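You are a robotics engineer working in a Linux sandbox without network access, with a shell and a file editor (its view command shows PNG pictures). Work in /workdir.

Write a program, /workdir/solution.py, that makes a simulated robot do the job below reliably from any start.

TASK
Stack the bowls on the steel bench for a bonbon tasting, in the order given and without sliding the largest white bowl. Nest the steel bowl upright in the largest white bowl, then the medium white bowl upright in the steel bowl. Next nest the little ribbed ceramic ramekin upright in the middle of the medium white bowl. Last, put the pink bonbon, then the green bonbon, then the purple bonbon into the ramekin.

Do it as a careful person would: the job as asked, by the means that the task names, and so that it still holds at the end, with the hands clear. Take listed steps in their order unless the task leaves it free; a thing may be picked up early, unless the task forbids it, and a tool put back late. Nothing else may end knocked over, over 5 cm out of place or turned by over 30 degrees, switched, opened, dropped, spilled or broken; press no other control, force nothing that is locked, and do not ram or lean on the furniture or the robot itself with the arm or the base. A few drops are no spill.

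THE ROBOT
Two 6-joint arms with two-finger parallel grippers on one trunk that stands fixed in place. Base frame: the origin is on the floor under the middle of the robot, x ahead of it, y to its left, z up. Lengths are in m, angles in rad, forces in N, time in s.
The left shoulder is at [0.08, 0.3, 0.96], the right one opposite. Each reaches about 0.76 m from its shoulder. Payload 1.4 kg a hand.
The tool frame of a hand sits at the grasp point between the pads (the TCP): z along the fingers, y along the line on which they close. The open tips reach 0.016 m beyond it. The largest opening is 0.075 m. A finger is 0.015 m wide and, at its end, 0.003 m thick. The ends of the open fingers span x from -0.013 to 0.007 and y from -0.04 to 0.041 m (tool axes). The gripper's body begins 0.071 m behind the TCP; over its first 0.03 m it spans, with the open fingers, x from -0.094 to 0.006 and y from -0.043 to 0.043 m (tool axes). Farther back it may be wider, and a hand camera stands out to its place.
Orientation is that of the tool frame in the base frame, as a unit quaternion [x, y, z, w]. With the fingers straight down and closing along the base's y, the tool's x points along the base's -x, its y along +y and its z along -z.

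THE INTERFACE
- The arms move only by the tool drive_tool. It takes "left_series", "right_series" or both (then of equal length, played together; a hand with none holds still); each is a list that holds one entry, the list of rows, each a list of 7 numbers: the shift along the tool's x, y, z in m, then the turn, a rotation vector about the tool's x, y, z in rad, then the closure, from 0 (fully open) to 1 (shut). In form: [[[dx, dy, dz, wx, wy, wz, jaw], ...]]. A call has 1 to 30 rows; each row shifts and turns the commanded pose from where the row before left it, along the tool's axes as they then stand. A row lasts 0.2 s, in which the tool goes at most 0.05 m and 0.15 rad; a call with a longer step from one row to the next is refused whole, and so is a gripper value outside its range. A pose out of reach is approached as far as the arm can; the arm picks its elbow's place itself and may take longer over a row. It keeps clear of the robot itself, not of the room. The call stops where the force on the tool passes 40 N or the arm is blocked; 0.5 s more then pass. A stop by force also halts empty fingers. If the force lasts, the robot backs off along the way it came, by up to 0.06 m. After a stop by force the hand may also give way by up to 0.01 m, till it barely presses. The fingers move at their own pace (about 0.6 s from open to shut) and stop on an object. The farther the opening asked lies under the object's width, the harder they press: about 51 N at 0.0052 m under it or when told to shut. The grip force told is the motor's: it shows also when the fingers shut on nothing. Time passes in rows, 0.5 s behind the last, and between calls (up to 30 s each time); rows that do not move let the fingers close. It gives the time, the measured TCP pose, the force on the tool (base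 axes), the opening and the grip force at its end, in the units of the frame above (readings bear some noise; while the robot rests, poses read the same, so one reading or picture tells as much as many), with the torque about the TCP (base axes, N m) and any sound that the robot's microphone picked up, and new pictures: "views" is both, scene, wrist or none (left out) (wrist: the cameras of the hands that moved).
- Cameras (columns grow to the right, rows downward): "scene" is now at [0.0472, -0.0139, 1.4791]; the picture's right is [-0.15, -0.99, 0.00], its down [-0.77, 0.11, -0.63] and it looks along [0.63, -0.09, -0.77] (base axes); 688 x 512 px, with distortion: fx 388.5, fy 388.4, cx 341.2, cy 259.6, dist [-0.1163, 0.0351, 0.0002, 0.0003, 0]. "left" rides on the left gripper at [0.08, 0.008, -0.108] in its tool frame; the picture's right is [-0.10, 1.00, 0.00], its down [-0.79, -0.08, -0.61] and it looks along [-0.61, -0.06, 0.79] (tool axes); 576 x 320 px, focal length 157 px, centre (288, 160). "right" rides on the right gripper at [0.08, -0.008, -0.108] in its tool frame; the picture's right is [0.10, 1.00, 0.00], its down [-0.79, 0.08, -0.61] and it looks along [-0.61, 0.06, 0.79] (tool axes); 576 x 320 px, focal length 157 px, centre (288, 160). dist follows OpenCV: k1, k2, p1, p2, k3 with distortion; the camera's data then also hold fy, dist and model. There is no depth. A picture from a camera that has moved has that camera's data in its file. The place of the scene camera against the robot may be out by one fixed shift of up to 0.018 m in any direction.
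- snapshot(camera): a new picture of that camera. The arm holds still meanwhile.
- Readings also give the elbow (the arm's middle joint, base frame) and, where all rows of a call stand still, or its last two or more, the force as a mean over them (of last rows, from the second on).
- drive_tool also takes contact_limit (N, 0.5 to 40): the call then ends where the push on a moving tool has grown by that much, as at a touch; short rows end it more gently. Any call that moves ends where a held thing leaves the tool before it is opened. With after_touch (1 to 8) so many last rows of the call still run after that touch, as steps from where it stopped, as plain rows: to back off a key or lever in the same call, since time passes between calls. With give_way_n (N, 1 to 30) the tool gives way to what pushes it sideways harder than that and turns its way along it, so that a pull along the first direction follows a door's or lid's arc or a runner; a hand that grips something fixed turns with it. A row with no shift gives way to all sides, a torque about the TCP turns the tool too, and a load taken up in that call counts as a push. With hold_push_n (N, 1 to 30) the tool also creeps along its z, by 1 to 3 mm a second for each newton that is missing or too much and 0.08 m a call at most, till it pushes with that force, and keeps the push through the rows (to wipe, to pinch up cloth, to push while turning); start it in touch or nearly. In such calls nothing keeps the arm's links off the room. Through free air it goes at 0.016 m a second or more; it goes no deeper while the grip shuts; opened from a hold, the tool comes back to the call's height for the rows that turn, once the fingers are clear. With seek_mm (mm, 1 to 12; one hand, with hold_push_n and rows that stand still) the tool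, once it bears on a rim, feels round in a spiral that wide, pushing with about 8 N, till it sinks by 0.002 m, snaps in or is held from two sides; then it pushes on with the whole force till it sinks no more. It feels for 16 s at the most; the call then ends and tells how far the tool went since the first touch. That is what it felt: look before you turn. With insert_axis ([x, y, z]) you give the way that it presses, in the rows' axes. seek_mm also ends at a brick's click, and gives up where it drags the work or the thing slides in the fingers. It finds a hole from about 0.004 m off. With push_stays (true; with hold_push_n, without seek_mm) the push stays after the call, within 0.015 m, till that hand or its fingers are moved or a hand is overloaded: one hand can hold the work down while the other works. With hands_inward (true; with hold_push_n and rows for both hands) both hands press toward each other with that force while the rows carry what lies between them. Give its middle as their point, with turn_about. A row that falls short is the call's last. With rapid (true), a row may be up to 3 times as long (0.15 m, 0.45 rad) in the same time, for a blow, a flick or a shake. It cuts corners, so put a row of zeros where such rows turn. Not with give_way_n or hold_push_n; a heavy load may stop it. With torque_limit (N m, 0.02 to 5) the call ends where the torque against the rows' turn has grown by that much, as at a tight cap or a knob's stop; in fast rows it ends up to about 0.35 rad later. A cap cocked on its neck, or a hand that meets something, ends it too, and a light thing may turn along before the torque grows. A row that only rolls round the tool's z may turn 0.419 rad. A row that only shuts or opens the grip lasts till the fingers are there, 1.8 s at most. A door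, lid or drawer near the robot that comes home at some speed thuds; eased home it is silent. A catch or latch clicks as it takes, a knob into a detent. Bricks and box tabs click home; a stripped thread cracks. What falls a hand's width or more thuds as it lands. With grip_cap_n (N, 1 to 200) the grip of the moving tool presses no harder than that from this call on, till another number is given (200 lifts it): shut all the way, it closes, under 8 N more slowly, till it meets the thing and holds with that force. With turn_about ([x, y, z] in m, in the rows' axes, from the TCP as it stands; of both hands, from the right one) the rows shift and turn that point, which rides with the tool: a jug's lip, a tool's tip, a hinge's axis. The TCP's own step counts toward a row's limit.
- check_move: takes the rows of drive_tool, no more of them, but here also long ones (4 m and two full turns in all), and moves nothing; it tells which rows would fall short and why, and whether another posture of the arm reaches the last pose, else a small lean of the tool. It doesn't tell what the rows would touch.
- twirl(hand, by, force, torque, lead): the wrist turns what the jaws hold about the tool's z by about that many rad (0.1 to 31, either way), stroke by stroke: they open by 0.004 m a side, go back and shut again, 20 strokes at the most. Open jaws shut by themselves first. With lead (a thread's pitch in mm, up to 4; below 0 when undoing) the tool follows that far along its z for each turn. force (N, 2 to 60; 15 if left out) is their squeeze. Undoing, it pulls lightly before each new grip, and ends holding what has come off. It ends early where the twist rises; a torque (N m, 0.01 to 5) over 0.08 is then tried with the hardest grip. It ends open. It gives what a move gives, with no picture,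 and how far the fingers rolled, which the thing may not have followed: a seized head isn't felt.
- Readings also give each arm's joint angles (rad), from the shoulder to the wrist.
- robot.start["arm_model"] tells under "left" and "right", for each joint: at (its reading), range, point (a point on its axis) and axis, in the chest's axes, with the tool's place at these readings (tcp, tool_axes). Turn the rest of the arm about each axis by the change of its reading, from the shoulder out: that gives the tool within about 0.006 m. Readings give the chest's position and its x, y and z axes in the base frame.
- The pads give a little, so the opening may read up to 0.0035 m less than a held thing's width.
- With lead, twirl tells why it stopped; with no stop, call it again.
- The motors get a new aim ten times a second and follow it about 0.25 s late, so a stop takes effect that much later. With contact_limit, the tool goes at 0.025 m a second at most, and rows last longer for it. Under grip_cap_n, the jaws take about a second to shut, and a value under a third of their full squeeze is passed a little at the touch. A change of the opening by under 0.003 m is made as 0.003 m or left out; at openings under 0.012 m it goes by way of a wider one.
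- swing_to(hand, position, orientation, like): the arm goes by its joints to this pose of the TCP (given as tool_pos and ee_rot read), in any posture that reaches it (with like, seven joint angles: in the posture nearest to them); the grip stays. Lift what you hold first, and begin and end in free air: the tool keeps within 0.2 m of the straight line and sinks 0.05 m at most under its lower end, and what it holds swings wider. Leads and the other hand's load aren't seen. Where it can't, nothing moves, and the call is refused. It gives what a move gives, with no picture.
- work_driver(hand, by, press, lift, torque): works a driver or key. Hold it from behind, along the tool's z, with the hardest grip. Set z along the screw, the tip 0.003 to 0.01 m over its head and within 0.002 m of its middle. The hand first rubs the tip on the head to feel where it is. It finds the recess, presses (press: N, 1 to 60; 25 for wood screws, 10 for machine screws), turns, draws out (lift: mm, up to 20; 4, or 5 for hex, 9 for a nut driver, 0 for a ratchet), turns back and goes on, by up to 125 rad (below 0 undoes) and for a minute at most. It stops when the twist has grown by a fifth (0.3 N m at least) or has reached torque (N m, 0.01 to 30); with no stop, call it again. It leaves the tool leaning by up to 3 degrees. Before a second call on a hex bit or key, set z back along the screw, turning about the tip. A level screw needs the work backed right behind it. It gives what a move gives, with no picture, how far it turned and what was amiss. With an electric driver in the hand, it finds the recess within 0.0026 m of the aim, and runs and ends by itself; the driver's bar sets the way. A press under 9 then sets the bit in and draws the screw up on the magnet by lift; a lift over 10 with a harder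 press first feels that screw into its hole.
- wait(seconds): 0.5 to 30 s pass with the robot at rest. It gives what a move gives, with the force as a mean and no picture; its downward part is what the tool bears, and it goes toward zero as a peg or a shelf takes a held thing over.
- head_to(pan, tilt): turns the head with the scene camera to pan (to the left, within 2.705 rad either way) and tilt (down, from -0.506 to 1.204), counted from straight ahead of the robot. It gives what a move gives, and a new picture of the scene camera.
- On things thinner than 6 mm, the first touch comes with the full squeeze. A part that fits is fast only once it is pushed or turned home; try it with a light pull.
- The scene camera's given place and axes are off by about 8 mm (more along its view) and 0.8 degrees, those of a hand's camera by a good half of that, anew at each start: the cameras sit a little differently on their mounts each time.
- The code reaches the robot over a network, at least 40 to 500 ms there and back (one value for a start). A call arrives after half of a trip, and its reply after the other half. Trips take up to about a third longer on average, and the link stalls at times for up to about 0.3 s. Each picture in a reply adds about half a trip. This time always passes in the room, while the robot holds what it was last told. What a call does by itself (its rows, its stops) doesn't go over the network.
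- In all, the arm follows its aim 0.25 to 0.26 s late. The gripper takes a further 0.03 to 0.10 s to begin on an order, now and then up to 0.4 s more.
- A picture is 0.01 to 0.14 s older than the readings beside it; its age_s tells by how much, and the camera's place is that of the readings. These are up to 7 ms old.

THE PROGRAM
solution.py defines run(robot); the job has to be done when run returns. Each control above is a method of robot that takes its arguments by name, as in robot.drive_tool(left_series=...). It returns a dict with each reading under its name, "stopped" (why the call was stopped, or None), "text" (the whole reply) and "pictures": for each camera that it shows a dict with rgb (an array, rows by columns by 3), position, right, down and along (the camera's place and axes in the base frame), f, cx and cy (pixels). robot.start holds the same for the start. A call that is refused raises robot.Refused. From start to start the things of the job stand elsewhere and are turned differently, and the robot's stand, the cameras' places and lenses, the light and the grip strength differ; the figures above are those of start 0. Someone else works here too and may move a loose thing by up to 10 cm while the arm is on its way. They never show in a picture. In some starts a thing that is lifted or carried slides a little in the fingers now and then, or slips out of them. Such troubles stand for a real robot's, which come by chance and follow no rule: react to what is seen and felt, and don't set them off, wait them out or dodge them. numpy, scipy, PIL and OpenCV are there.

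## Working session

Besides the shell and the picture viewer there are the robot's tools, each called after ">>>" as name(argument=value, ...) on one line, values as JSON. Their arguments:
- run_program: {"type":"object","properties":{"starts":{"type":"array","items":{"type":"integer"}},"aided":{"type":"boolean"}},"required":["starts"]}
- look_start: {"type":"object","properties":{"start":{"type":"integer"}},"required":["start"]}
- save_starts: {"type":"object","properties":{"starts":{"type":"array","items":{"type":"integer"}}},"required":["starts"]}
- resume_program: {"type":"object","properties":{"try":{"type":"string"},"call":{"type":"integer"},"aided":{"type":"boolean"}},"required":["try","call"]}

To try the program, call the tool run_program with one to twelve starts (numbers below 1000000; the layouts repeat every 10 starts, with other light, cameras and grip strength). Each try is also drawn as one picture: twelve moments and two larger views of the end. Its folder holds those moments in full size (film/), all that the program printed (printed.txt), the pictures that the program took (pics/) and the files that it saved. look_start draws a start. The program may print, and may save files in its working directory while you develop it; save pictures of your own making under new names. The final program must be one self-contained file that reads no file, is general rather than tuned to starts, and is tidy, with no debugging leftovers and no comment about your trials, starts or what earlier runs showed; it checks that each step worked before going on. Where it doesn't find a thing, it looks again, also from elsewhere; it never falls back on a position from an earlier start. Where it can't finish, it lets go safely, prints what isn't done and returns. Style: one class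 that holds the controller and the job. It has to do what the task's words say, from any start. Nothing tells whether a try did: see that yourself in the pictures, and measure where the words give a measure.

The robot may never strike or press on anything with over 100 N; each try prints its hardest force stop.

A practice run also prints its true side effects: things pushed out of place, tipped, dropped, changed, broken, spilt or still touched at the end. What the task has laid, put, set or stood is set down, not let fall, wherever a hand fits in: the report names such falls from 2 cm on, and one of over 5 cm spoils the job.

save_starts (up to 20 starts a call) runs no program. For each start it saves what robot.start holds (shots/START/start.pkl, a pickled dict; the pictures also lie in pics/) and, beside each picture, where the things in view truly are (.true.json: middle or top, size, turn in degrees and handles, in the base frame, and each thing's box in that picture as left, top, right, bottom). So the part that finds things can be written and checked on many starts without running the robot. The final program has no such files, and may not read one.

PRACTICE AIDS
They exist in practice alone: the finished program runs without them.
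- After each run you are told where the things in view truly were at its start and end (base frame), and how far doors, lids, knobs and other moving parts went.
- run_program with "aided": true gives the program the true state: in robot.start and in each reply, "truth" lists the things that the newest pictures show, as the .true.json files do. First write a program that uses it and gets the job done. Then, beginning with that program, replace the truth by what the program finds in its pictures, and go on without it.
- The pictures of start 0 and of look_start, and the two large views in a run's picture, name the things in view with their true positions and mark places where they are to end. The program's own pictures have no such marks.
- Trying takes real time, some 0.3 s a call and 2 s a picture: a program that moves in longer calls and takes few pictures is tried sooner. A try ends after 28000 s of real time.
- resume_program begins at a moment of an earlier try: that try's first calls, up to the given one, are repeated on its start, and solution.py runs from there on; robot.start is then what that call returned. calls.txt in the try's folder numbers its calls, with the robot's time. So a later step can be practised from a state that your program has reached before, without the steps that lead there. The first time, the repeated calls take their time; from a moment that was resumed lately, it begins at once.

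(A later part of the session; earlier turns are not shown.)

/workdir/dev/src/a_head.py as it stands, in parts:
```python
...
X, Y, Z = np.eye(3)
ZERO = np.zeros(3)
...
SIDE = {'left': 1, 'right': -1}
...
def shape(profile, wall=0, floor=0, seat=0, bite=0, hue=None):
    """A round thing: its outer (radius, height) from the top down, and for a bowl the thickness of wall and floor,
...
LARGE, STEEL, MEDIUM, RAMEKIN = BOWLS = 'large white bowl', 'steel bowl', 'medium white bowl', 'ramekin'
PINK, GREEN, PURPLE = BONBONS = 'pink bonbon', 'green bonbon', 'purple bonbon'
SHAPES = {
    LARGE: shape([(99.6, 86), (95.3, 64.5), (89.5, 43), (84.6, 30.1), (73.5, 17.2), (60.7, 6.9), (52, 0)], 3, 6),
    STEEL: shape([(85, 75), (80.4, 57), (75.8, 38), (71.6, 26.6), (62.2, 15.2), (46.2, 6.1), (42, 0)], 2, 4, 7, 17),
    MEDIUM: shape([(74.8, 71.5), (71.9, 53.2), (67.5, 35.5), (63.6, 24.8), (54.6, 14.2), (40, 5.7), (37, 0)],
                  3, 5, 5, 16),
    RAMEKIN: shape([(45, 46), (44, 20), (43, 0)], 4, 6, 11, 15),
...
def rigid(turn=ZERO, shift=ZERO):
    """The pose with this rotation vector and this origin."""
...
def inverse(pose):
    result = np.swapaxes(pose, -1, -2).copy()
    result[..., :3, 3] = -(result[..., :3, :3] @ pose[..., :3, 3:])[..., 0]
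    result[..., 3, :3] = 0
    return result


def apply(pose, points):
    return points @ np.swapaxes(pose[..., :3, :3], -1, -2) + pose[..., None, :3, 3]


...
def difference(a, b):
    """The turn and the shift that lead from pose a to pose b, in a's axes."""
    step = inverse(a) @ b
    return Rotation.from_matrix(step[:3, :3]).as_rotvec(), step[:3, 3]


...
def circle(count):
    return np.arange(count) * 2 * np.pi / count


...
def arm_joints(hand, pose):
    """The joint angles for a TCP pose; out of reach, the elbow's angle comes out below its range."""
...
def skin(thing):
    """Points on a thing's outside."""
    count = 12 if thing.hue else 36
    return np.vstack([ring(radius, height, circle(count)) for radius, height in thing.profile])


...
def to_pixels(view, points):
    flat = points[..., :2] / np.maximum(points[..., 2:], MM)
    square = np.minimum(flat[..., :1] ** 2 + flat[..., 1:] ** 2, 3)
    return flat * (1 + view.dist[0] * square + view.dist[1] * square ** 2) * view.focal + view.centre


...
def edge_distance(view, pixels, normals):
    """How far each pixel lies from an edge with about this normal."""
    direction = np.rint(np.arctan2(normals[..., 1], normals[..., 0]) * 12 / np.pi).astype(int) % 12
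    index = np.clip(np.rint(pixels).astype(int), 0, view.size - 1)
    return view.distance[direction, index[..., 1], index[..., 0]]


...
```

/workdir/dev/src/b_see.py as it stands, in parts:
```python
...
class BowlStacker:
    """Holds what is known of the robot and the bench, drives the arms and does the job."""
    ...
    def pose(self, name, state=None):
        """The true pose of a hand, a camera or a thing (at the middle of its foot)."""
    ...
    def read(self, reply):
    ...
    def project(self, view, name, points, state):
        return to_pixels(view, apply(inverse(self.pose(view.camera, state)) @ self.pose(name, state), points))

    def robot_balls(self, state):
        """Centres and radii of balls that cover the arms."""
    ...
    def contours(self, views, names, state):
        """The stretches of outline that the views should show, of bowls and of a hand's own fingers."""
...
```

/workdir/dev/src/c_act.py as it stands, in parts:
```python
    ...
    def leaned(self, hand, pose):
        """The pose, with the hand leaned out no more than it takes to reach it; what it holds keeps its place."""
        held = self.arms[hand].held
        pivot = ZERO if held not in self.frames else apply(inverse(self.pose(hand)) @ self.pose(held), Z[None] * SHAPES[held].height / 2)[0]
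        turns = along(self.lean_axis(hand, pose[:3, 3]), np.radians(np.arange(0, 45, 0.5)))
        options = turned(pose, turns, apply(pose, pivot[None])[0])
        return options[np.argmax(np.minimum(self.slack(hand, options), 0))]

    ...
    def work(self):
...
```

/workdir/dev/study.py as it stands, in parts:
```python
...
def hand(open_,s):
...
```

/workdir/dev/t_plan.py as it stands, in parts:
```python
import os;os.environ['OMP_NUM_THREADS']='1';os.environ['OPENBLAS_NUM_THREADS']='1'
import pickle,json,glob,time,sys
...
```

```bash
cd /workdir/dev; cat > src/d_dev.py <<'E'

# ---- development logging ----
import pickle, time, traceback
np.set_printoptions(precision=1, suppress=True, linewidth=220, floatmode='fixed')
_make_view = make_view
def make_view(camera, picture):
    v = _make_view(camera, picture); v.picture = picture; return v
def tname(o):
    n = o['name']
    if n == 'mixing bowl': return LARGE if max(o['size']) > .19 else STEEL
    if o['centre'][0] > .78 and 'bonbon' in n: return None
    return {'weighing bowl': MEDIUM, 'ramekin': RAMEKIN, 'heart bonbon': PINK, 'pointed bonbon': GREEN, 'domed bonbon': PURPLE}.get(n)
class Proxy:
    def __init__(s, robot):
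        s.r = robot; s.start = robot.start; s.Refused = robot.Refused; s.log = []; s.truth = {}; s.last = robot.start
    def __getattr__(s, name):
        def call(**kw):
            r = getattr(s.r, name)(**kw)
            s.log.append((name, kw, {k: v for k, v in r.items() if k != 'pictures'}))
            if 'time' in r and 'left_tool_pos' in r: s.last = r
            if r.get('truth'): s.truth.update({tname(o): o for o in r['truth']})
            if r.get('stopped') or any('sound' in k or 'heard' in k for k in r): print('   !!', len(s.log), name, r.get('stopped'), {k: v for k, v in r.items() if 'sound' in k or 'heard' in k})
            return r
        return call
class Dev(BowlStacker):
    nfit = 0; tag = ''
    def say(s, *a): print(f'[{len(s.robot.log):3d} {s.robot.last["time"]:5.0f}s]', *a, flush=True)
    def refine(s, views, names, state):
        r = super().refine(views, names, state); s.sups = getattr(s, 'sups', []) + [r[2]]; return r
    def fit(s, views, names):
        d = {k: v for k, v in s.__dict__.items() if k != 'robot'}
        pickle.dump((d, [(v.camera, v.picture) for v in views], list(names), s.robot.truth, s.tag), open(f'fit{s.nfit:03d}.pkl', 'wb'))
        s.sups = []; r = super().fit(views, names)
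        out = ''
        for n, v in s.sups[0].items():
            out += f' {n[:3]} {s.sups[-1].get(n, v):.2f}' + ('' if r.get(n) else ' X')
        T = s.robot.truth
        if LARGE in T and LARGE in s.frames:
            mid = lambda n: apply(s.pose(n), Z[None] * SHAPES[n].height / 2)[0]
            off = mid(LARGE) - T[LARGE]['centre']
            if s.tag in T and s.tag in s.frames:
                out += f' | {s.tag[:3]} err {(mid(s.tag) - T[s.tag]["centre"] - off) * 1e3} tilt {np.degrees(np.arccos(min(s.pose(s.tag)[2, 2], 1))):.0f}/{T[s.tag]["tilt"]} rel {(np.array(T[s.tag]["centre"]) - T[LARGE]["centre"]) * 1e3} lar {np.array(T[LARGE]["centre"][:2]) * 1e3}'
        s.say(f'  fit{s.nfit}' + out); s.nfit += 1
        return r
    def follow(s, hand, poses, pace=0.02, corrections=0, learn=True):
        n = len(s.robot.log); super().follow(hand, poses, pace, corrections, learn)
        want = s.leaned(hand, poses[-1]); got = s.pose(hand)
        s.say(f'    move {hand[0]} to {want[:3, 3] * 1e3} miss {(got[:3, 3] - want[:3, 3]) * 1e3} {np.degrees(np.linalg.norm(difference(want, got)[0])):.1f}deg lean {np.degrees(np.linalg.norm(difference(want, poses[-1])[0])):.0f} calls {len(s.robot.log) - n} bias {(s.arms[hand].bias * 1e3).round().astype(int)}')
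    def set_jaws(s, hand, opening, force=200):
        super().set_jaws(hand, opening, force); s.say(f'    jaws {hand[0]} {opening * 1e3:.1f} -> {s.arms[hand].opening * 1e3:.1f} F {s.robot.last[hand + "_gripper_force"]}')
    def take(s, hand, name, grip):
        s.tag = name; s.say('TAKE', hand, name, 'pitch %.0f' % np.degrees(np.arccos(-grip[2, 2]))); return super().take(hand, name, grip)
    def lay(s, hand, name, target):
        s.tag = name; s.say('LAY', hand, name, target); return super().lay(hand, name, target)
    def rate_lays(s, hand, name, target, grips):
        r = super().rate_lays(hand, name, target, grips)
        if len(grips) == 1: s.say(f'  release cost {r[0][0]:.1f} at {r[1][0][:3, 3] * 1e3} tilt {np.degrees(np.arccos(min(r[1][0][2, 2], 1))):.0f}')
        return r
def run(robot):
    p = Proxy(robot); b = Dev(p)
    try: b.work()
    except Exception: traceback.print_exc(); print(traceback.format_exc()[-600:])
    pickle.dump(p.log, open('log.pkl', 'wb'))
E
cat > build.sh <<'E'
#!/bin/bash
cd /workdir/dev
if [ "$1" = clean ]; then cat src/a_head.py src/b_see.py src/c_act.py > ../solution.py; else cat src/a_head.py src/b_see.py src/c_act.py src/d_dev.py > ../solution.py; fi
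python -m py_compile ../solution.py && wc -l ../solution.py; rm -rf ../__pycache__
E
chmod +x build.sh; ./build.sh
```

```text
1093 ../solution.py
```

>>> run_program(starts=[3], aided=true)

```text
start 3: the program ran to its end; ended at 128 s after 106 calls; force stops 0; side effects: weigh bowl is still touched; picture: runs/006_start3/film.png
truly, at the start (base frame, m): mixing bowl middle [0.675, -0.392, 0.938], turned 83.0 degrees; mixing bowl middle [0.584, -0.062, 0.943], turned 102.0 degrees; weighing bowl middle [0.64, 0.16, 0.935], turned 0.0 degrees; ramekin middle [0.587, 0.397, 0.923], turned -20.0 degrees; heart bonbon middle [0.601, -0.262, 0.907], turned 163.0 degrees; pointed bonbon middle [0.599, 0.286, 0.912], turned 10.0 degrees; domed bonbon middle [0.518, 0.139, 0.909], turned 81.0 degrees; round bonbon middle [0.6, 0.48, 0.91], turned 0.0 degrees; domed bonbon middle [0.829, 0.385, 0.913], turned -100.0 degrees
truly, at the end (base frame, m): mixing bowl middle [0.587, -0.06, 0.945], turned 120.0 degrees; mixing bowl middle [0.584, -0.062, 0.943], turned 102.0 degrees; weighing bowl middle [0.582, -0.064, 1.035], turned -31.0 degrees; heart bonbon middle [0.601, -0.262, 0.907], turned 163.0 degrees; domed bonbon middle [0.518, 0.139, 0.909], turned 81.0 degrees; chocolate jug middle [0.857, -0.259, 0.955], turned 81.0 degrees
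to [575.1 133.2 970.0] miss [ 0.4  2.0 -0.9] 0.5deg lean 0 calls 4 bias [  2   2 -11   4  -4   0]
[ 89   110s]   fit13 lar 0.87 ste 0.74 med 0.77 pin 1.00 pur 1.00 gre 1.00 | med err [ 1.5  0.5 -0.2] tilt 0/0 rel [ 56.0 222.0  -8.0] lar [584.0 -62.0]
[ 91   113s]     move l to [575.2 133.1 970.1] miss [-0.2 -1.0  0.4] 0.2deg lean 0 calls 2 bias [ 0  5 -7  4 -2  2]
[ 94   114s]   fit14 lar 0.90 ste 0.71 med 0.77 pin 1.00 pur 1.00 gre 1.00 | med err [ 1.4  0.5 -0.2] tilt 0/0 rel [ 56.0 222.0  -8.0] lar [584.0 -62.0]
[ 95   116s]     jaws l 0.0 -> 5.1 F 54.4
[ 98   120s]     move l to [ 576.1  133.4 1004.7] miss [ 0.3 -0.6  0.1] 0.3deg lean 0 calls 3 bias [ -1 -14 -10 -26  -8  -5]
[101   121s]   fit15 lar 0.86 ste 0.74 med 0.79 pin 1.00 pur 1.00 gre 1.00 | med err [ 1.4 -0.3 -0.1] tilt 5/5 rel [ 55.0 216.0  21.0] lar [584.0 -62.0]
[101   121s] LAY left medium white bowl steel bowl
[101   121s]   release cost 1.2 at [0.0 0.0 3.7] tilt 0
[103   126s]     move l to [ 514.8  -46.9 1073.9] miss [ 0.6 -0.4 -5.3] 0.2deg lean 0 calls 2 bias [ -2 -15 -15 -31  -7 -11]
[106   127s]   fit16 lar 0.88 ste 0.71 med 0.78 ram 0.05 X pin 1.00 pur 1.00 | med err [ 1.9 -1.6 -0.3] tilt 2/2 rel [-2.0 -2.0 92.0] lar [584.0 -62.0]
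Traceback (most recent call last):
  File "solution.py", line 1091, in run
    try: b.work()
         ~~~~~~^^
  File "solution.py", line 1024, in work
    self.lay(hand, name, goal)
    ~~~~~~~~^^^^^^^^^^^^^^^^^^
  File "solution.py", line 1084, in lay
    s.tag = name; s.say('LAY', hand, name, target); return super().lay(hand, name, target)
                                                           ~~~~~~~~~~~^^^^^^^^^^^^^^^^^^^^
  File "solution.py", line 991, in lay
    self.look(hand, name)
    ~~~~~~~~~^^^^^^^^^^^^
  File "solution.py", line 703, in look
    raise Setback(f"not where expected: {', '.join(lost)}")
<run_path>.Setback: not where expected: ramekin
    try: b.work()
         ~~~~~~^^
  File "solution.py", line 1024, in work
    self.lay(hand, name, goal)
    ~~~~~~~~^^^^^^^^^^^^^^^^^^
  File "solution.py", line 1084, in lay
    s.tag = name; s.say('LAY', hand, name, target); return super().lay(hand, name, target)
                                                           ~~~~~~~~~~~^^^^^^^^^^^^^^^^^^^^
  File "solution.py", line 991, in lay
    self.look(hand, name)
    ~~~~~~~~~^^^^^^^^^^^^
  File "solution.py", line 703, in look
    raise Setback(f"not where expected: {', '.join(lost)}")
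<run_path>.Setback: not where expected: ramekin
```

```bash
cd /workdir; ls runs; cut -c1-230 runs/006_start3/printed.txt | head -70
```

```text
002_start0
003_start3
004_start3
006_start3
[  6     6s]   fit0 lar 0.95 ste 0.86 med 0.99 ram 0.91 pin 1.00 pur 1.00 gre 1.00
[  8    14s]     move r to [ 411.3 -140.4 1080.1] miss [ 0.3  0.2 -1.5] 0.3deg lean 0 calls 2 bias [ 4 -1 -6  0  5  2]
[ 11    15s]   fit1 lar 0.96 med 0.97 ram 0.86 ste 0.79 rig 0.94 pur 1.00 gre 0.50 pin 1.00
[ 11    15s] TAKE right steel bowl pitch 53
[ 12    17s]     jaws r 32.0 -> 31.8 F 0.1
[ 13    21s]     move r to [ 592.3 -339.4 1039.1] miss [ 0.4  1.0 -0.4] 0.5deg lean 0 calls 1 bias [-1 -3 -1 -5 -4  3]
[ 16    22s]   fit2 lar 0.87 ste 0.87 med 0.96 ram 0.88 pin 1.00 pur 1.00 gre 1.00 | ste err [-1.5 -0.9 -0.7] tilt 0/0 rel [  91.0 -330.0   -5.0] lar [584.0 -62.0]
[ 19    26s]     move r to [ 604.0 -338.1 1001.6] miss [-0.2 -1.8  0.2] 0.3deg lean 0 calls 3 bias [ 2  0 -2  3  5 -1]
[ 22    27s]   fit3 lar 0.91 ste 0.86 med 0.99 ram 0.88 pin 1.00 pur 1.00 gre 1.00 | ste err [-1.4 -1.0 -0.8] tilt 0/0 rel [  91.0 -330.0   -5.0] lar [584.0 -62.0]
[ 26    33s]     move r to [ 614.4 -337.3  973.4] miss [ 0.3 -1.5  1.6] 0.4deg lean 0 calls 4 bias [ 0 -1  2  1  0 -4]
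[ 29    34s]   fit4 lar 0.95 ste 0.82 med 0.99 ram 0.91 pin 1.00 pur 1.00 gre 1.00 | ste err [-1.5 -0.9 -0.8] tilt 0/0 rel [  91.0 -330.0   -5.0] lar [584.0 -62.0]
[ 30    36s]     jaws r 0.0 -> 3.9 F 53.8
[ 33    40s]     move r to [ 614.9 -339.8 1008.0] miss [-1.1  0.9 -6.4] 0.7deg lean 0 calls 3 bias [  0 -14 -10 -34  -1 -10]
[ 36    41s]   fit5 lar 0.88 ste 0.89 med 0.99 ram 0.85 pin 1.00 pur 1.00 gre 1.00 | ste err [-1.5 -1.3  0.6] tilt 2/2 rel [  86.0 -332.0   21.0] lar [584.0 -62.0]
[ 36    41s] LAY right steel bowl large white bowl
[ 36    41s]   release cost 1.3 at [0.0 0.0 3.9] tilt 0
[ 38    47s]     move r to [ 509.5  -54.9 1073.3] miss [ 0.1  1.1 -3.0] 0.1deg lean 0 calls 2 bias [ -1 -16 -13 -26  -8 -14]
[ 41    48s]   fit6 lar 0.89 ste 0.84 med 0.99 ram 0.91 pin 1.00 pur 1.00 gre 1.00 | ste err [ 1.6 -0.9 -0.8] tilt 1/1 rel [  8.0 -11.0  88.0] lar [584.0 -62.0]
[ 41    48s]   release cost 1.3 at [0.0 0.0 3.9] tilt 0
[ 44    52s]     move r to [ 506.7  -58.0 1065.3] miss [-0.6  0.8  0.6] 0.2deg lean 0 calls 3 bias [ -1 -16  -7 -39  -8 -14]
[ 45    54s]     move r to [ 506.7  -58.0 1022.8] miss [-1.1  0.2 -0.5] 0.2deg lean 0 calls 1 bias [ -3 -13 -12 -37 -10 -19]
[ 48    55s]   fit7 lar 0.94 ste 0.91 med 0.99 ram 0.91 pin 1.00 pur 1.00 gre 1.00 | ste err [ 1.1 -1.1 -0.9] tilt 1/1 rel [-2.0  2.0 45.0] lar [584.0 -62.0]
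[ 49    58s]     move r to [507.5 -59.0 994.8] miss [ 0.1 -0.3 -0.9] 0.2deg lean 0 calls 1 bias [ -3 -15 -11 -39 -12 -15]
[ 52    59s]   fit8 lar 0.93 ste 0.92 med 0.96 ram 0.91 pur 1.00 gre 1.00 | ste err [ 0.1 -1.6 -0.0] tilt 1/1 rel [ 0.0  2.0 18.0] lar [584.0 -62.0]
[ 56    64s]     move r to [507.6 -59.0 986.8] miss [ 0.3 -0.4  0.1] 0.3deg lean 0 calls 4 bias [  1 -13 -18 -23  -9 -16]
[ 57    65s]     move r to [507.6 -59.0 981.8] miss [-0.2  2.5  3.4] 0.7deg lean 0 calls 1 bias [  1 -13 -18 -23  -9 -16]
[ 58    66s]     jaws r 10.9 -> 10.8 F 0.3
[ 59    68s]     move r to [ 492.2  -69.7 1043.0] miss [ 0.1  0.2 -2.4] 0.2deg lean 0 calls 1 bias [ 0 -2 -5  9 -1 -7]
[ 62    70s]   fit9 lar 0.87 ste 0.85 med 0.93 ram 0.90 pin 1.00 pur 1.00 gre 1.00 | ste err [-0.8  3.0 -0.7] tilt 1/0 rel [3.0 2.0 2.0] lar [584.0 -62.0]
[ 65    83s]     move r to [ 250.0 -550.0 1100.0] miss [-0.7  1.2  1.4] 0.5deg lean 0 calls 3 bias [-3 -2 -9 10 -1 -1]
[ 67    90s]     move l to [ 420.2   51.9 1080.7] miss [0.3 2.0 1.5] 0.5deg lean 0 calls 2 bias [ 2  4 -8  4  1 -2]
[ 70    91s]   fit10 lar 0.87 ste 0.53 med 0.87 lef 0.91 pin 1.00 pur 1.00 | ste err [-1.2  2.2 -0.3] tilt 1/0 rel [3.0 2.0 2.0] lar [584.0 -62.0]
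[ 70    91s] TAKE left medium white bowl pitch 56
[ 71    93s]     jaws l 32.0 -> 32.4 F 0.1
[ 73    97s]     move l to [ 557.7  145.4 1036.7] miss [0.0 0.1 0.1] 0.2deg lean 0 calls 2 bias [  3   7 -17   7   4   1]
[ 76    98s]   fit11 lar 0.77 ste 0.58 med 0.92 pin 1.00 pur 1.00 gre 1.00 | med err [ 1.4  0.6 -0.2] tilt 0/0 rel [ 56.0 222.0  -8.0] lar [584.0 -62.0]
[ 79   102s]     move l to [567.7 138.4 998.6] miss [ 0.7 -0.1  0.6] 0.3deg lean 0 calls 3 bias [  3   3 -12   9   3  -1]
[ 82   104s]   fit12 lar 0.91 ste 0.74 med 0.85 pin 1.00 pur 1.00 gre 1.00 | med err [ 1.4  0.6 -0.2] tilt 0/0 rel [ 56.0 222.0  -8.0] lar [584.0 -62.0]
[ 86   109s]     move l to [575.1 133.2 970.0] miss [ 0.4  2.0 -0.9] 0.5deg lean 0 calls 4 bias [  2   2 -11   4  -4   0]
[ 89   110s]   fit13 lar 0.87 ste 0.74 med 0.77 pin 1.00 pur 1.00 gre 1.00 | med err [ 1.5  0.5 -0.2] tilt 0/0 rel [ 56.0 222.0  -8.0] lar [584.0 -62.0]
[ 91   113s]     move l to [575.2 133.1 970.1] miss [-0.2 -1.0  0.4] 0.2deg lean 0 calls 2 bias [ 0  5 -7  4 -2  2]
[ 94   114s]   fit14 lar 0.90 ste 0.71 med 0.77 pin 1.00 pur 1.00 gre 1.00 | med err [ 1.4  0.5 -0.2] tilt 0/0 rel [ 56.0 222.0  -8.0] lar [584.0 -62.0]
[ 95   116s]     jaws l 0.0 -> 5.1 F 54.4
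[ 98   120s]     move l to [ 576.1  133.4 1004.7] miss [ 0.3 -0.6  0.1] 0.3deg lean 0 calls 3 bias [ -1 -14 -10 -26  -8  -5]
[101   121s]   fit15 lar 0.86 ste 0.74 med 0.79 pin 1.00 pur 1.00 gre 1.00 | med err [ 1.4 -0.3 -0.1] tilt 5/5 rel [ 55.0 216.0  21.0] lar [584.0 -62.0]
[101   121s] LAY left medium white bowl steel bowl
[101   121s]   release cost 1.2 at [0.0 0.0 3.7] tilt 0
[103   126s]     move l to [ 514.8  -46.9 1073.9] miss [ 0.6 -0.4 -5.3] 0.2deg lean 0 calls 2 bias [ -2 -15 -15 -31  -7 -11]
[106   127s]   fit16 lar 0.88 ste 0.71 med 0.78 ram 0.05 X pin 1.00 pur 1.00 | med err [ 1.9 -1.6 -0.3] tilt 2/2 rel [-2.0 -2.0 92.0] lar [584.0 -62.0]
Traceback (most recent call last):
  File "solution.py", line 1091, in run
    try: b.work()
         ~~~~~~^^
  File "solution.py", line 1024, in work
    self.lay(hand, name, goal)
    ~~~~~~~~^^^^^^^^^^^^^^^^^^
  File "solution.py", line 1084, in lay
    s.tag = name; s.say('LAY', hand, name, target); return super().lay(hand, name, target)
                                                           ~~~~~~~~~~~^^^^^^^^^^^^^^^^^^^^
  File "solution.py", line 991, in lay
    self.look(hand, name)
    ~~~~~~~~~^^^^^^^^^^^^
  File "solution.py", line 703, in look
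    raise Setback(f"not where expected: {', '.join(lost)}")
<run_path>.Setback: not where expected: ramekin
    try: b.work()
         ~~~~~~^^
  File "solution.py", line 1024, in work
    self.lay(hand, name, goal)
    ~~~~~~~~^^^^^^^^^^^^^^^^^^
```

View /workdir/runs/006_start3/film.png

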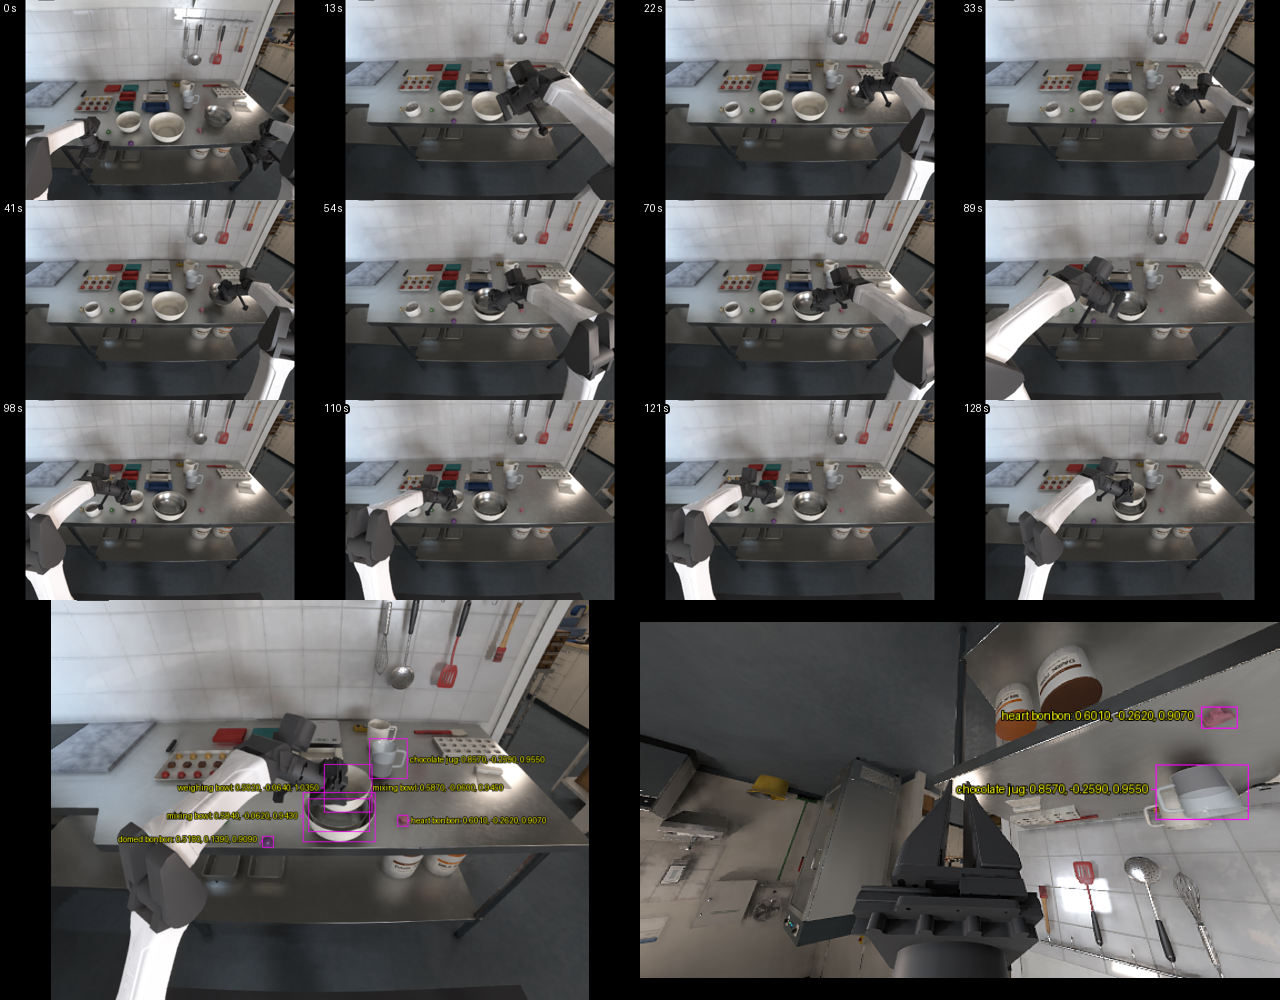

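```bash
cd /workdir/dev; cat > lib.py <<'E'
import os;os.environ['OMP_NUM_THREADS']='1';os.environ['OPENBLAS_NUM_THREADS']='1'
import pickle,json,glob,time,sys
exec(open('/workdir/dev/src/a_head.py').read()+open('/workdir/dev/src/b_see.py').read()+open('/workdir/dev/src/c_act.py').read())
np.set_printoptions(precision=2,suppress=True,linewidth=200)
def rundir(r): return glob.glob(f'/workdir/runs/{int(r):03d}_*')[0]
def load(r,i):
    d,pics,names,truth,tag=pickle.load(open(f'{rundir(r)}/fit{int(i):03d}.pkl','rb'))
    b=BowlStacker.__new__(BowlStacker);b.__dict__.update(d);views=[]
    for c,p in pics:
        v=make_view(c,p);v.picture=p;views.append(v)
    return b,views,names,truth,tag
def draw(b,v,names,k=2,balls=False,state=None):
    state=b.state if state is None else state
    im=cv2.resize(v.picture['rgb'][...,::-1].copy(),None,fx=k,fy=k,interpolation=cv2.INTER_CUBIC)
    P=lambda p:tuple(np.rint(np.clip((p+.5)*k-.5,-1e4,1e4)).astype(int).tolist())
    if balls:
        B=b.robot_balls(state);L=apply(inverse(b.pose(v.camera,state)),B[:,:3])
        for l,r in zip(L,B[:,3]):
            if l[2]>.05 and r>.012: cv2.circle(im,P(to_pixels(v,l)),int(r/l[2]*v.focal[0]*k),(255,200,0),1)
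    for c in b.contours([v],names,state):
        for p,h in zip(c.pixels,edge_distance(v,c.pixels,c.normals)<1.2): cv2.circle(im,P(p),1,(0,255,0) if h else (0,0,255),-1)
    for n in set(names)&set(BONBONS):
        if apply(inverse(b.pose(v.camera,state))@b.pose(n,state),ZERO[None])[0,2]>.03:
            H=cv2.convexHull(b.project(v,n,skin(SHAPES[n]),state).astype(np.float32))[:,0];cv2.polylines(im,[np.array([P(p) for p in H])],True,(0,255,255),1)
    return im
def pair(b,views,names,balls=False,state=None):
    ims=[draw(b,v,names,2,balls and v.camera=='scene',state) for v in views]
    c=to_pixels(views[0],apply(inverse(b.pose('scene')),np.array([[.62,0,.93]])))[0]*2
    y=int(np.clip(c[1]-320,0,ims[0].shape[0]-640));x=int(np.clip(c[0]-450,0,ims[0].shape[1]-900))
    out=[ims[0][y:y+640,x:x+900]]+[i[::-1,::-1][:,126:1026] for i in ims[1:]]
    return np.hstack(out+[out[0]*0]*(2-len(out)))
E
cat > show.py <<'E'
from lib import *
rows=[]
for i in sys.argv[2:]:
    b,views,names,truth,tag=load(sys.argv[1],i.rstrip('bp'))
    if 'p' not in i: print(i,b.fit(views,names))
    rows.append(pair(b,views,[n for n in names if n in b.frames or n in SIDE],'b' in i))
cv2.imwrite('/tmp/a.png',np.vstack(rows))
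E
python show.py 6 16b 8b
```

```text
16b {'ramekin': False, 'large white bowl': True, 'steel bowl': True, 'medium white bowl': True, 'purple bonbon': True, 'pink bonbon': True}
8b {'large white bowl': True, 'steel bowl': True, 'medium white bowl': True, 'ramekin': True, 'purple bonbon': True, 'green bonbon': True}
```

View /tmp/a.png

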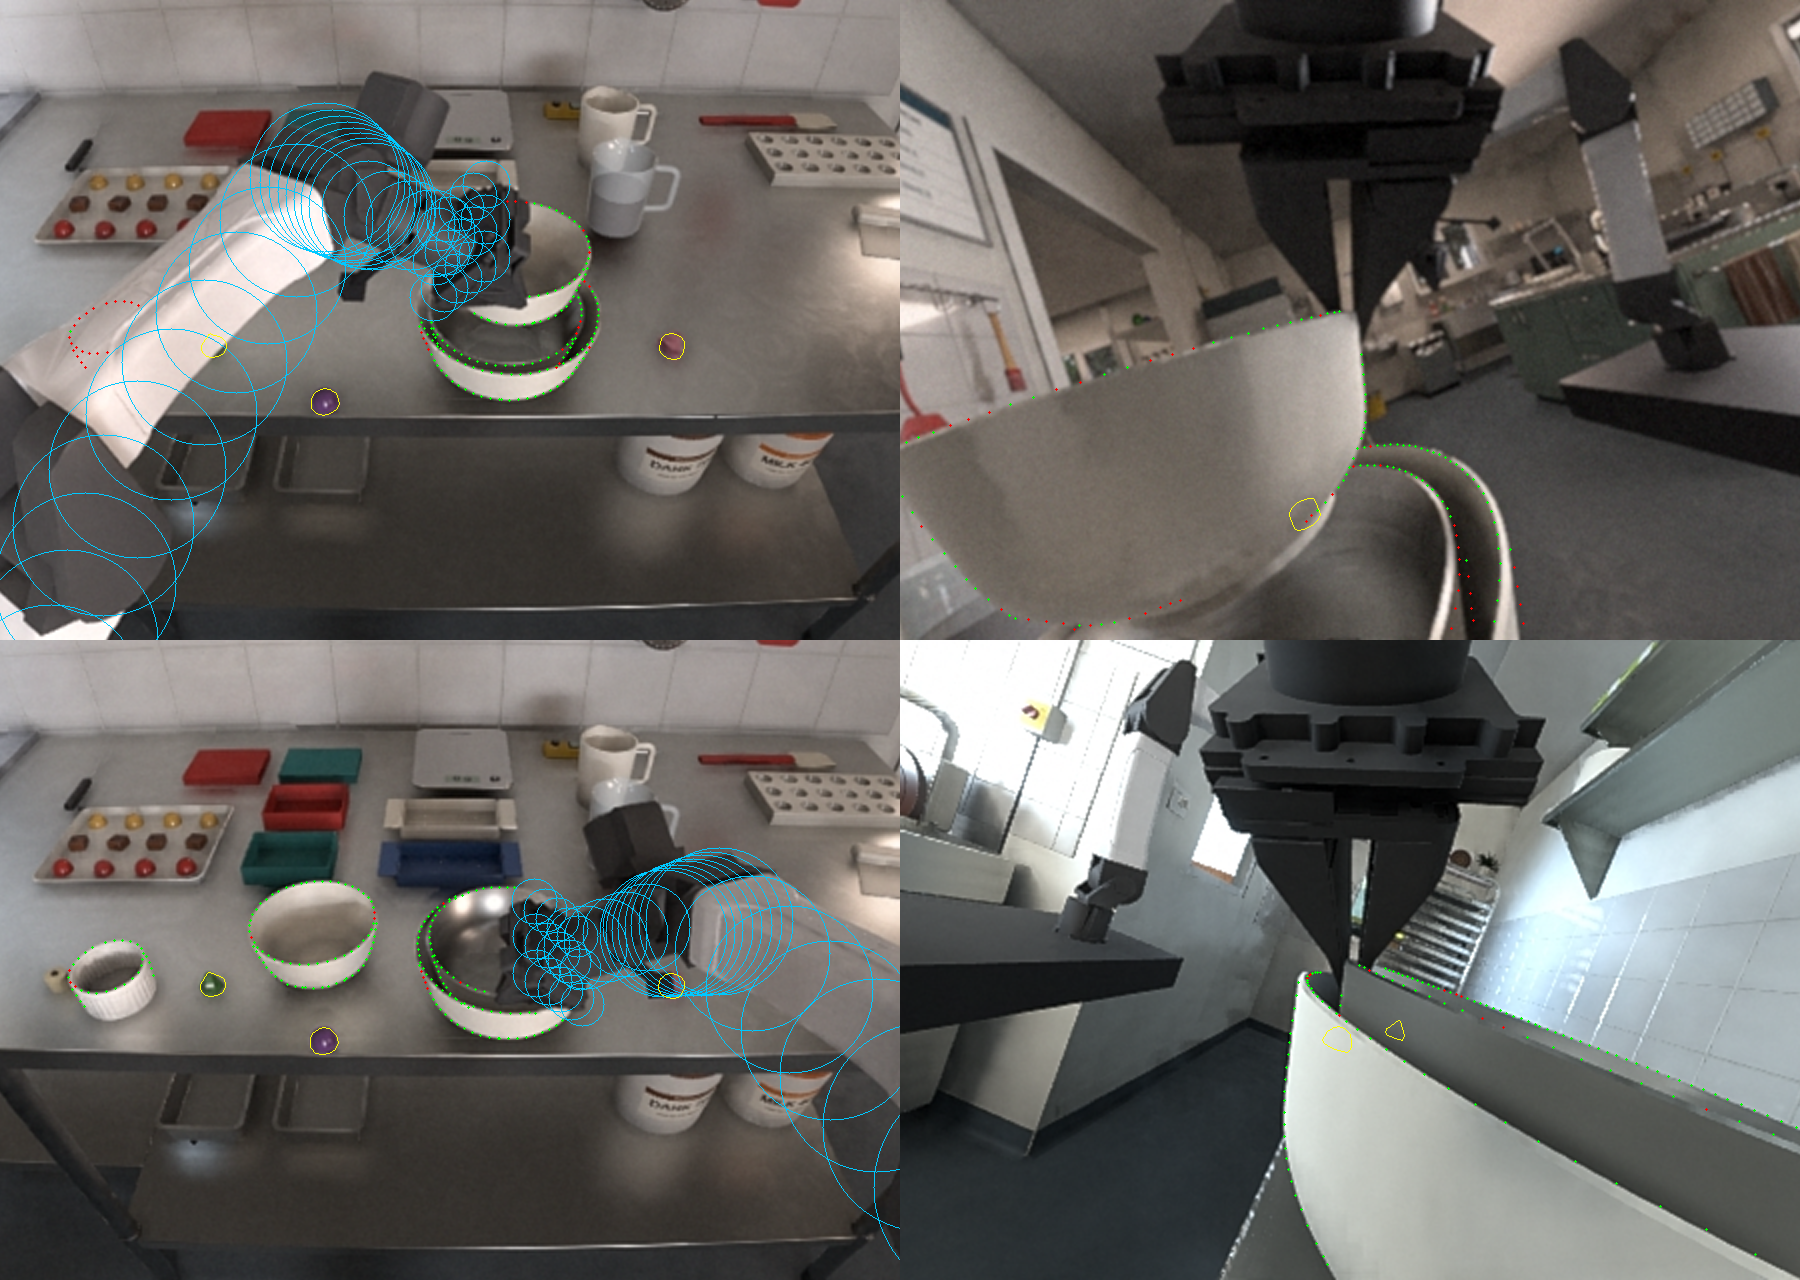

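```bash
cd /workdir/dev; cat > slog.py <<'E'
from lib import *
log=pickle.load(open(rundir(sys.argv[1])+'/log.pkl','rb'));a,b=int(sys.argv[2]),int(sys.argv[3])
cmd={};np.set_printoptions(precision=1,floatmode='fixed');last={}
for i,(name,kw,r) in enumerate(log,1):
    hs=[]
    if name=='swing_to': cmd[kw['hand']]=rigid(Rotation.from_quat(kw['orientation']).as_rotvec(),kw['position']);hs=[kw['hand']]
    if name=='drive_tool':
        for h in SIDE:
            if h+'_series' in kw and h in cmd:
                hs.append(h)
                for row in kw[h+'_series'][0]: cmd[h]=cmd[h]@rigid(row[3:6],row[:3])
    if name=='wait': hs=[lh]
    for h in hs:
        lh=h;T=rigid(Rotation.from_quat(r[h+'_ee_rot']).as_rotvec(),r[h+'_tool_pos']);q=arm_joints(h,T);qc=arm_joints(h,cmd[h])
        if a<=i<=b and h in last: print(f'{i:3d} {name[:5]:5} {len(kw.get(h+"_series",[[]])[0]):2d} {h[0]} p{T[:3,3]*1e3} lead',((qc-q)*1e3).round().astype(int),'dcmd',((qc-last[h][1])*1e3).round().astype(int),'dq',((q-last[h][0])*1e3).round().astype(int),'F',np.array(r[h+'_ft_force']),r[h+'_opening'])
        last[h]=q,qc
E
python slog.py 6 17 60
```

```text
 17 drive  5 r p[ 595.4 -348.4 1021.3] lead [ -2 -15  15 -12   7  -3] dcmd [  -8   -7  147 -147   16   -5] dq [ -10   -6  139 -145    2   -2] F [ 5.1 -1.7  2.3] 0.0318
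 18 drive  2 r p[ 594.7 -346.3 1017.6] lead [  4 -13   5  -1  13  -5] dcmd [10  0  8 -2  7 -2] dq [  4  -3  17 -13   1   0] F [ 3.9 -1.6  0.5] 0.0318
 19 drive  2 r p[ 594.4 -349.8 1018.4] lead [ -2  12 -10   8   9  -5] dcmd [-10  26 -26  21   5  -2] dq [ -4   2 -10  12   9  -3] F [-3.2  1.9 -0.9] 0.0318
 20 wait   0 r p[ 594.4 -349.8 1018.4] lead [ -2  12 -10   8   9  -5] dcmd [0 0 0 0 0 0] dq [0 0 0 0 0 0] F [-3.3  1.7 -1.5] 0.0318
 23 drive  5 r p[ 606.2 -345.5  987.5] lead [ 3  9  5 -1 -2  5] dcmd [  17   50   58 -107  -11   15] dq [ 13  54  43 -98  -1   5] F [ 2.1 -0.8  1.5] 0.0318
 24 drive  2 r p[ 604.9 -347.8  987.9] lead [ -3 -16   3  -3  -3   4] dcmd [-12 -27   0   1  -3   2] dq [-5 -3  1  3 -2  3] F [ 0.3  0.6 -2.1] 0.0318
 25 drive  2 r p[ 606.6 -345.6  992.1] lead [  3 -15  -8  -4   0   3] dcmd [ 10  -1 -18  -2   0  -1] dq [ 4 -2 -7 -2 -3  0] F [-0.4  0.1 -1.4] 0.0318
 26 drive  2 r p[ 606.0 -348.4  991.0] lead [ -4 -13  10  -4   4   0] dcmd [-10   1  21  -1  11  -1] dq [-3 -1  3  0  8  2] F [ 4.6 -0.6  1.3] 0.0318
 27 wait   0 r p[ 606.0 -348.4  991.0] lead [ -4 -13  10  -4   4   0] dcmd [0 0 0 0 0 0] dq [0 0 0 0 0 0] F [4.6 0.0 0.5] 0.0318
 30 drive  1 r p[ 605.9 -348.8  989.9] lead [-4 -9 -2  9  1  3] dcmd [0 0 0 0 0 0] dq [  0  -4  12 -13   3  -2] F [ 5.0 -2.1  2.2] 0.0039
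 31 drive  5 r p[ 597.6 -347.0 1012.7] lead [ -4 -17 -22 -21   1  -9] dcmd [   0  -11 -131  132    3   -2] dq [   0   -4 -111  162    2    9] F [-1.3  0.4 -4.6] 0.0039
 32 drive  3 r p[ 605.8 -349.2 1026.8] lead [ -3 -21  -7 -42  -6 -16] dcmd [  0  -4 -16 -37 -10 -17] dq [ -1   1 -31 -16  -3 -10] F [ 1.8 -0.4 -1.8] 0.0039
 33 drive  2 r p[ 604.1 -347.7 1018.5] lead [ -4 -26  -2 -39  -5 -14] dcmd [  1  -5  31 -11   1   1] dq [  2   0  26 -14   0  -1] F [ 9.9 -4.1  1.1] 0.0039
 34 wait   0 r p[ 604.0 -348.2 1018.2] lead [ -3 -26  -3 -38  -6 -16] dcmd [0 0 0 0 0 0] dq [-1  0  1 -1  1  2] F [ 6.0 -2.2 -0.1] 0.0039
 37 drive 18 r p[ 505.2  -68.7 1088.6] lead [  5  -6  -6 -36 -10 -17] dcmd [ 549  -97 -125  304  -63 -135] dq [ 541 -117 -122  302  -59 -134] F [-9.4 -1.5 -7.9] 0.0039
 38 drive  2 r p[ 504.4  -66.8 1084.6] lead [  3 -28  -5 -31 -12 -18] dcmd [  1 -28  28 -18  -5  -3] dq [  3  -6  27 -23  -3  -3] F [9.5 1.2 3.9] 0.0039
 39 wait   0 r p[ 504.4  -66.9 1084.4] lead [  3 -30  -2 -35 -12 -17] dcmd [0 0 0 0 0 0] dq [ 0  2 -3  4  0 -1] F [6.7 0.5 1.2] 0.0039
 42 drive  3 r p[ 493.6  -58.2 1086.2] lead [  5 -24  -3 -36 -10 -11] dcmd [ 25 -32  54 -36   0  15] dq [ 23 -38  55 -35  -2   9] F [6.4 1.1 1.7] 0.0039
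 43 drive  2 r p[ 494.2  -57.2 1082.4] lead [  5  -3  -4 -37  -1 -12] dcmd [ 2 28  2 -5 10 -1] dq [ 2  6  3 -3  2  0] F [-5.5 -1.1 -2.9] 0.0039
 44 drive  2 r p[ 493.7  -56.3 1084.7] lead [  3 -28   1 -44  -4 -10] dcmd [  0 -26  -1  -2   0  -1] dq [ 3 -1 -6  5  3 -3] F [ 0.2  0.0 -3.1] 0.0039
 45 drive  7 r p[ 494.8  -56.2 1041.0] lead [  1 -25  -4 -42  -6 -15] dcmd [  -3  -18  200 -183   -3    2] dq [  -1  -21  205 -185    0    6] F [5.5 0.6 0.5] 0.0039
 46 wait   0 r p[ 494.8  -56.2 1041.0] lead [  1 -25  -4 -42  -6 -15] dcmd [0 0 0 0 0 0] dq [0 0 0 0 0 0] F [4.8 0.7 0.6] 0.0039
 49 drive  5 r p[ 496.5  -57.6 1012.7] lead [ -7  -3  -3 -44 -16 -19] dcmd [ -13   24  116 -123  -17  -13] dq [  -6    1  116 -122   -8   -9] F [1.1 0.3 0.6] 0.0039
 50 wait   0 r p[ 496.5  -57.7 1012.6] lead [ -6  -3  -4 -44 -16 -19] dcmd [0 0 0 0 0 0] dq [0 0 0 0 0 0] F [ 1.3  1.6 -0.4] 0.0039
 53 drive  3 r p[ 498.1  -58.7 1007.1] lead [ -6   2  -6 -36 -18 -19] dcmd [ -4   8  19 -21  -9   0] dq [ -5   4  21 -29  -7   0] F [0.6 0.9 0.4] 0.0039
 54 drive  2 r p[ 498.1  -58.1 1006.1] lead [ -6   3 -20 -22 -21 -19] dcmd [  1   5 -18  18  -2   0] dq [ 1  4 -4  4  1  1] F [-4.8 -0.4 -1.5] 0.0039
 55 drive  2 r p[ 496.0  -58.1 1001.8] lead [ -5  -2  -5 -26 -17 -19] dcmd [ 0  1 18  4 -3 -1] dq [-1  5  3  7 -7 -2] F [-3.0  0.1 -1.7] 0.0039
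 56 drive  2 r p[ 497.2  -58.6 1004.9] lead [ -3 -25 -10 -28  -5 -20] dcmd [  0 -29  -1 -13  12   1] dq [ -2  -7   4 -11   0   3] F [ 5.9  0.4 -0.1] 0.0039
 57 drive  3 r p[ 496.8  -55.8 1003.2] lead [  0   1  -1 -34  -4 -15] dcmd [ 10  29  11 -11   4  -2] dq [ 6  3  2 -6  2 -7] F [ 1.3 -0.3 -0.3] 0.0039
 58 drive  1 r p[ 499.5  -54.8 1005.6] lead [  0   1  -1 -18  -6 -18] dcmd [0 0 0 0 0 0] dq [  1  -1   0 -16   2   3] F [ 0.0 -0.9  0.0] 0.0108
 59 drive  7 r p[ 479.6  -69.3 1057.2] lead [ -4 -14 -13  14  -5 -11] dcmd [ -22 -108  -99  226  -10  -10] dq [-18 -93 -87 194 -11 -17] F [ 0.0  1.7 -2.0] 0.0108
 60 wait   0 r p[ 479.7  -69.4 1057.4] lead [ -4 -14 -12  13  -5 -11] dcmd [0 0 0 0 0 0] dq [ 0  0 -1  1  0  0] F [ 0.4  0.2 -2.2] 0.0108
```

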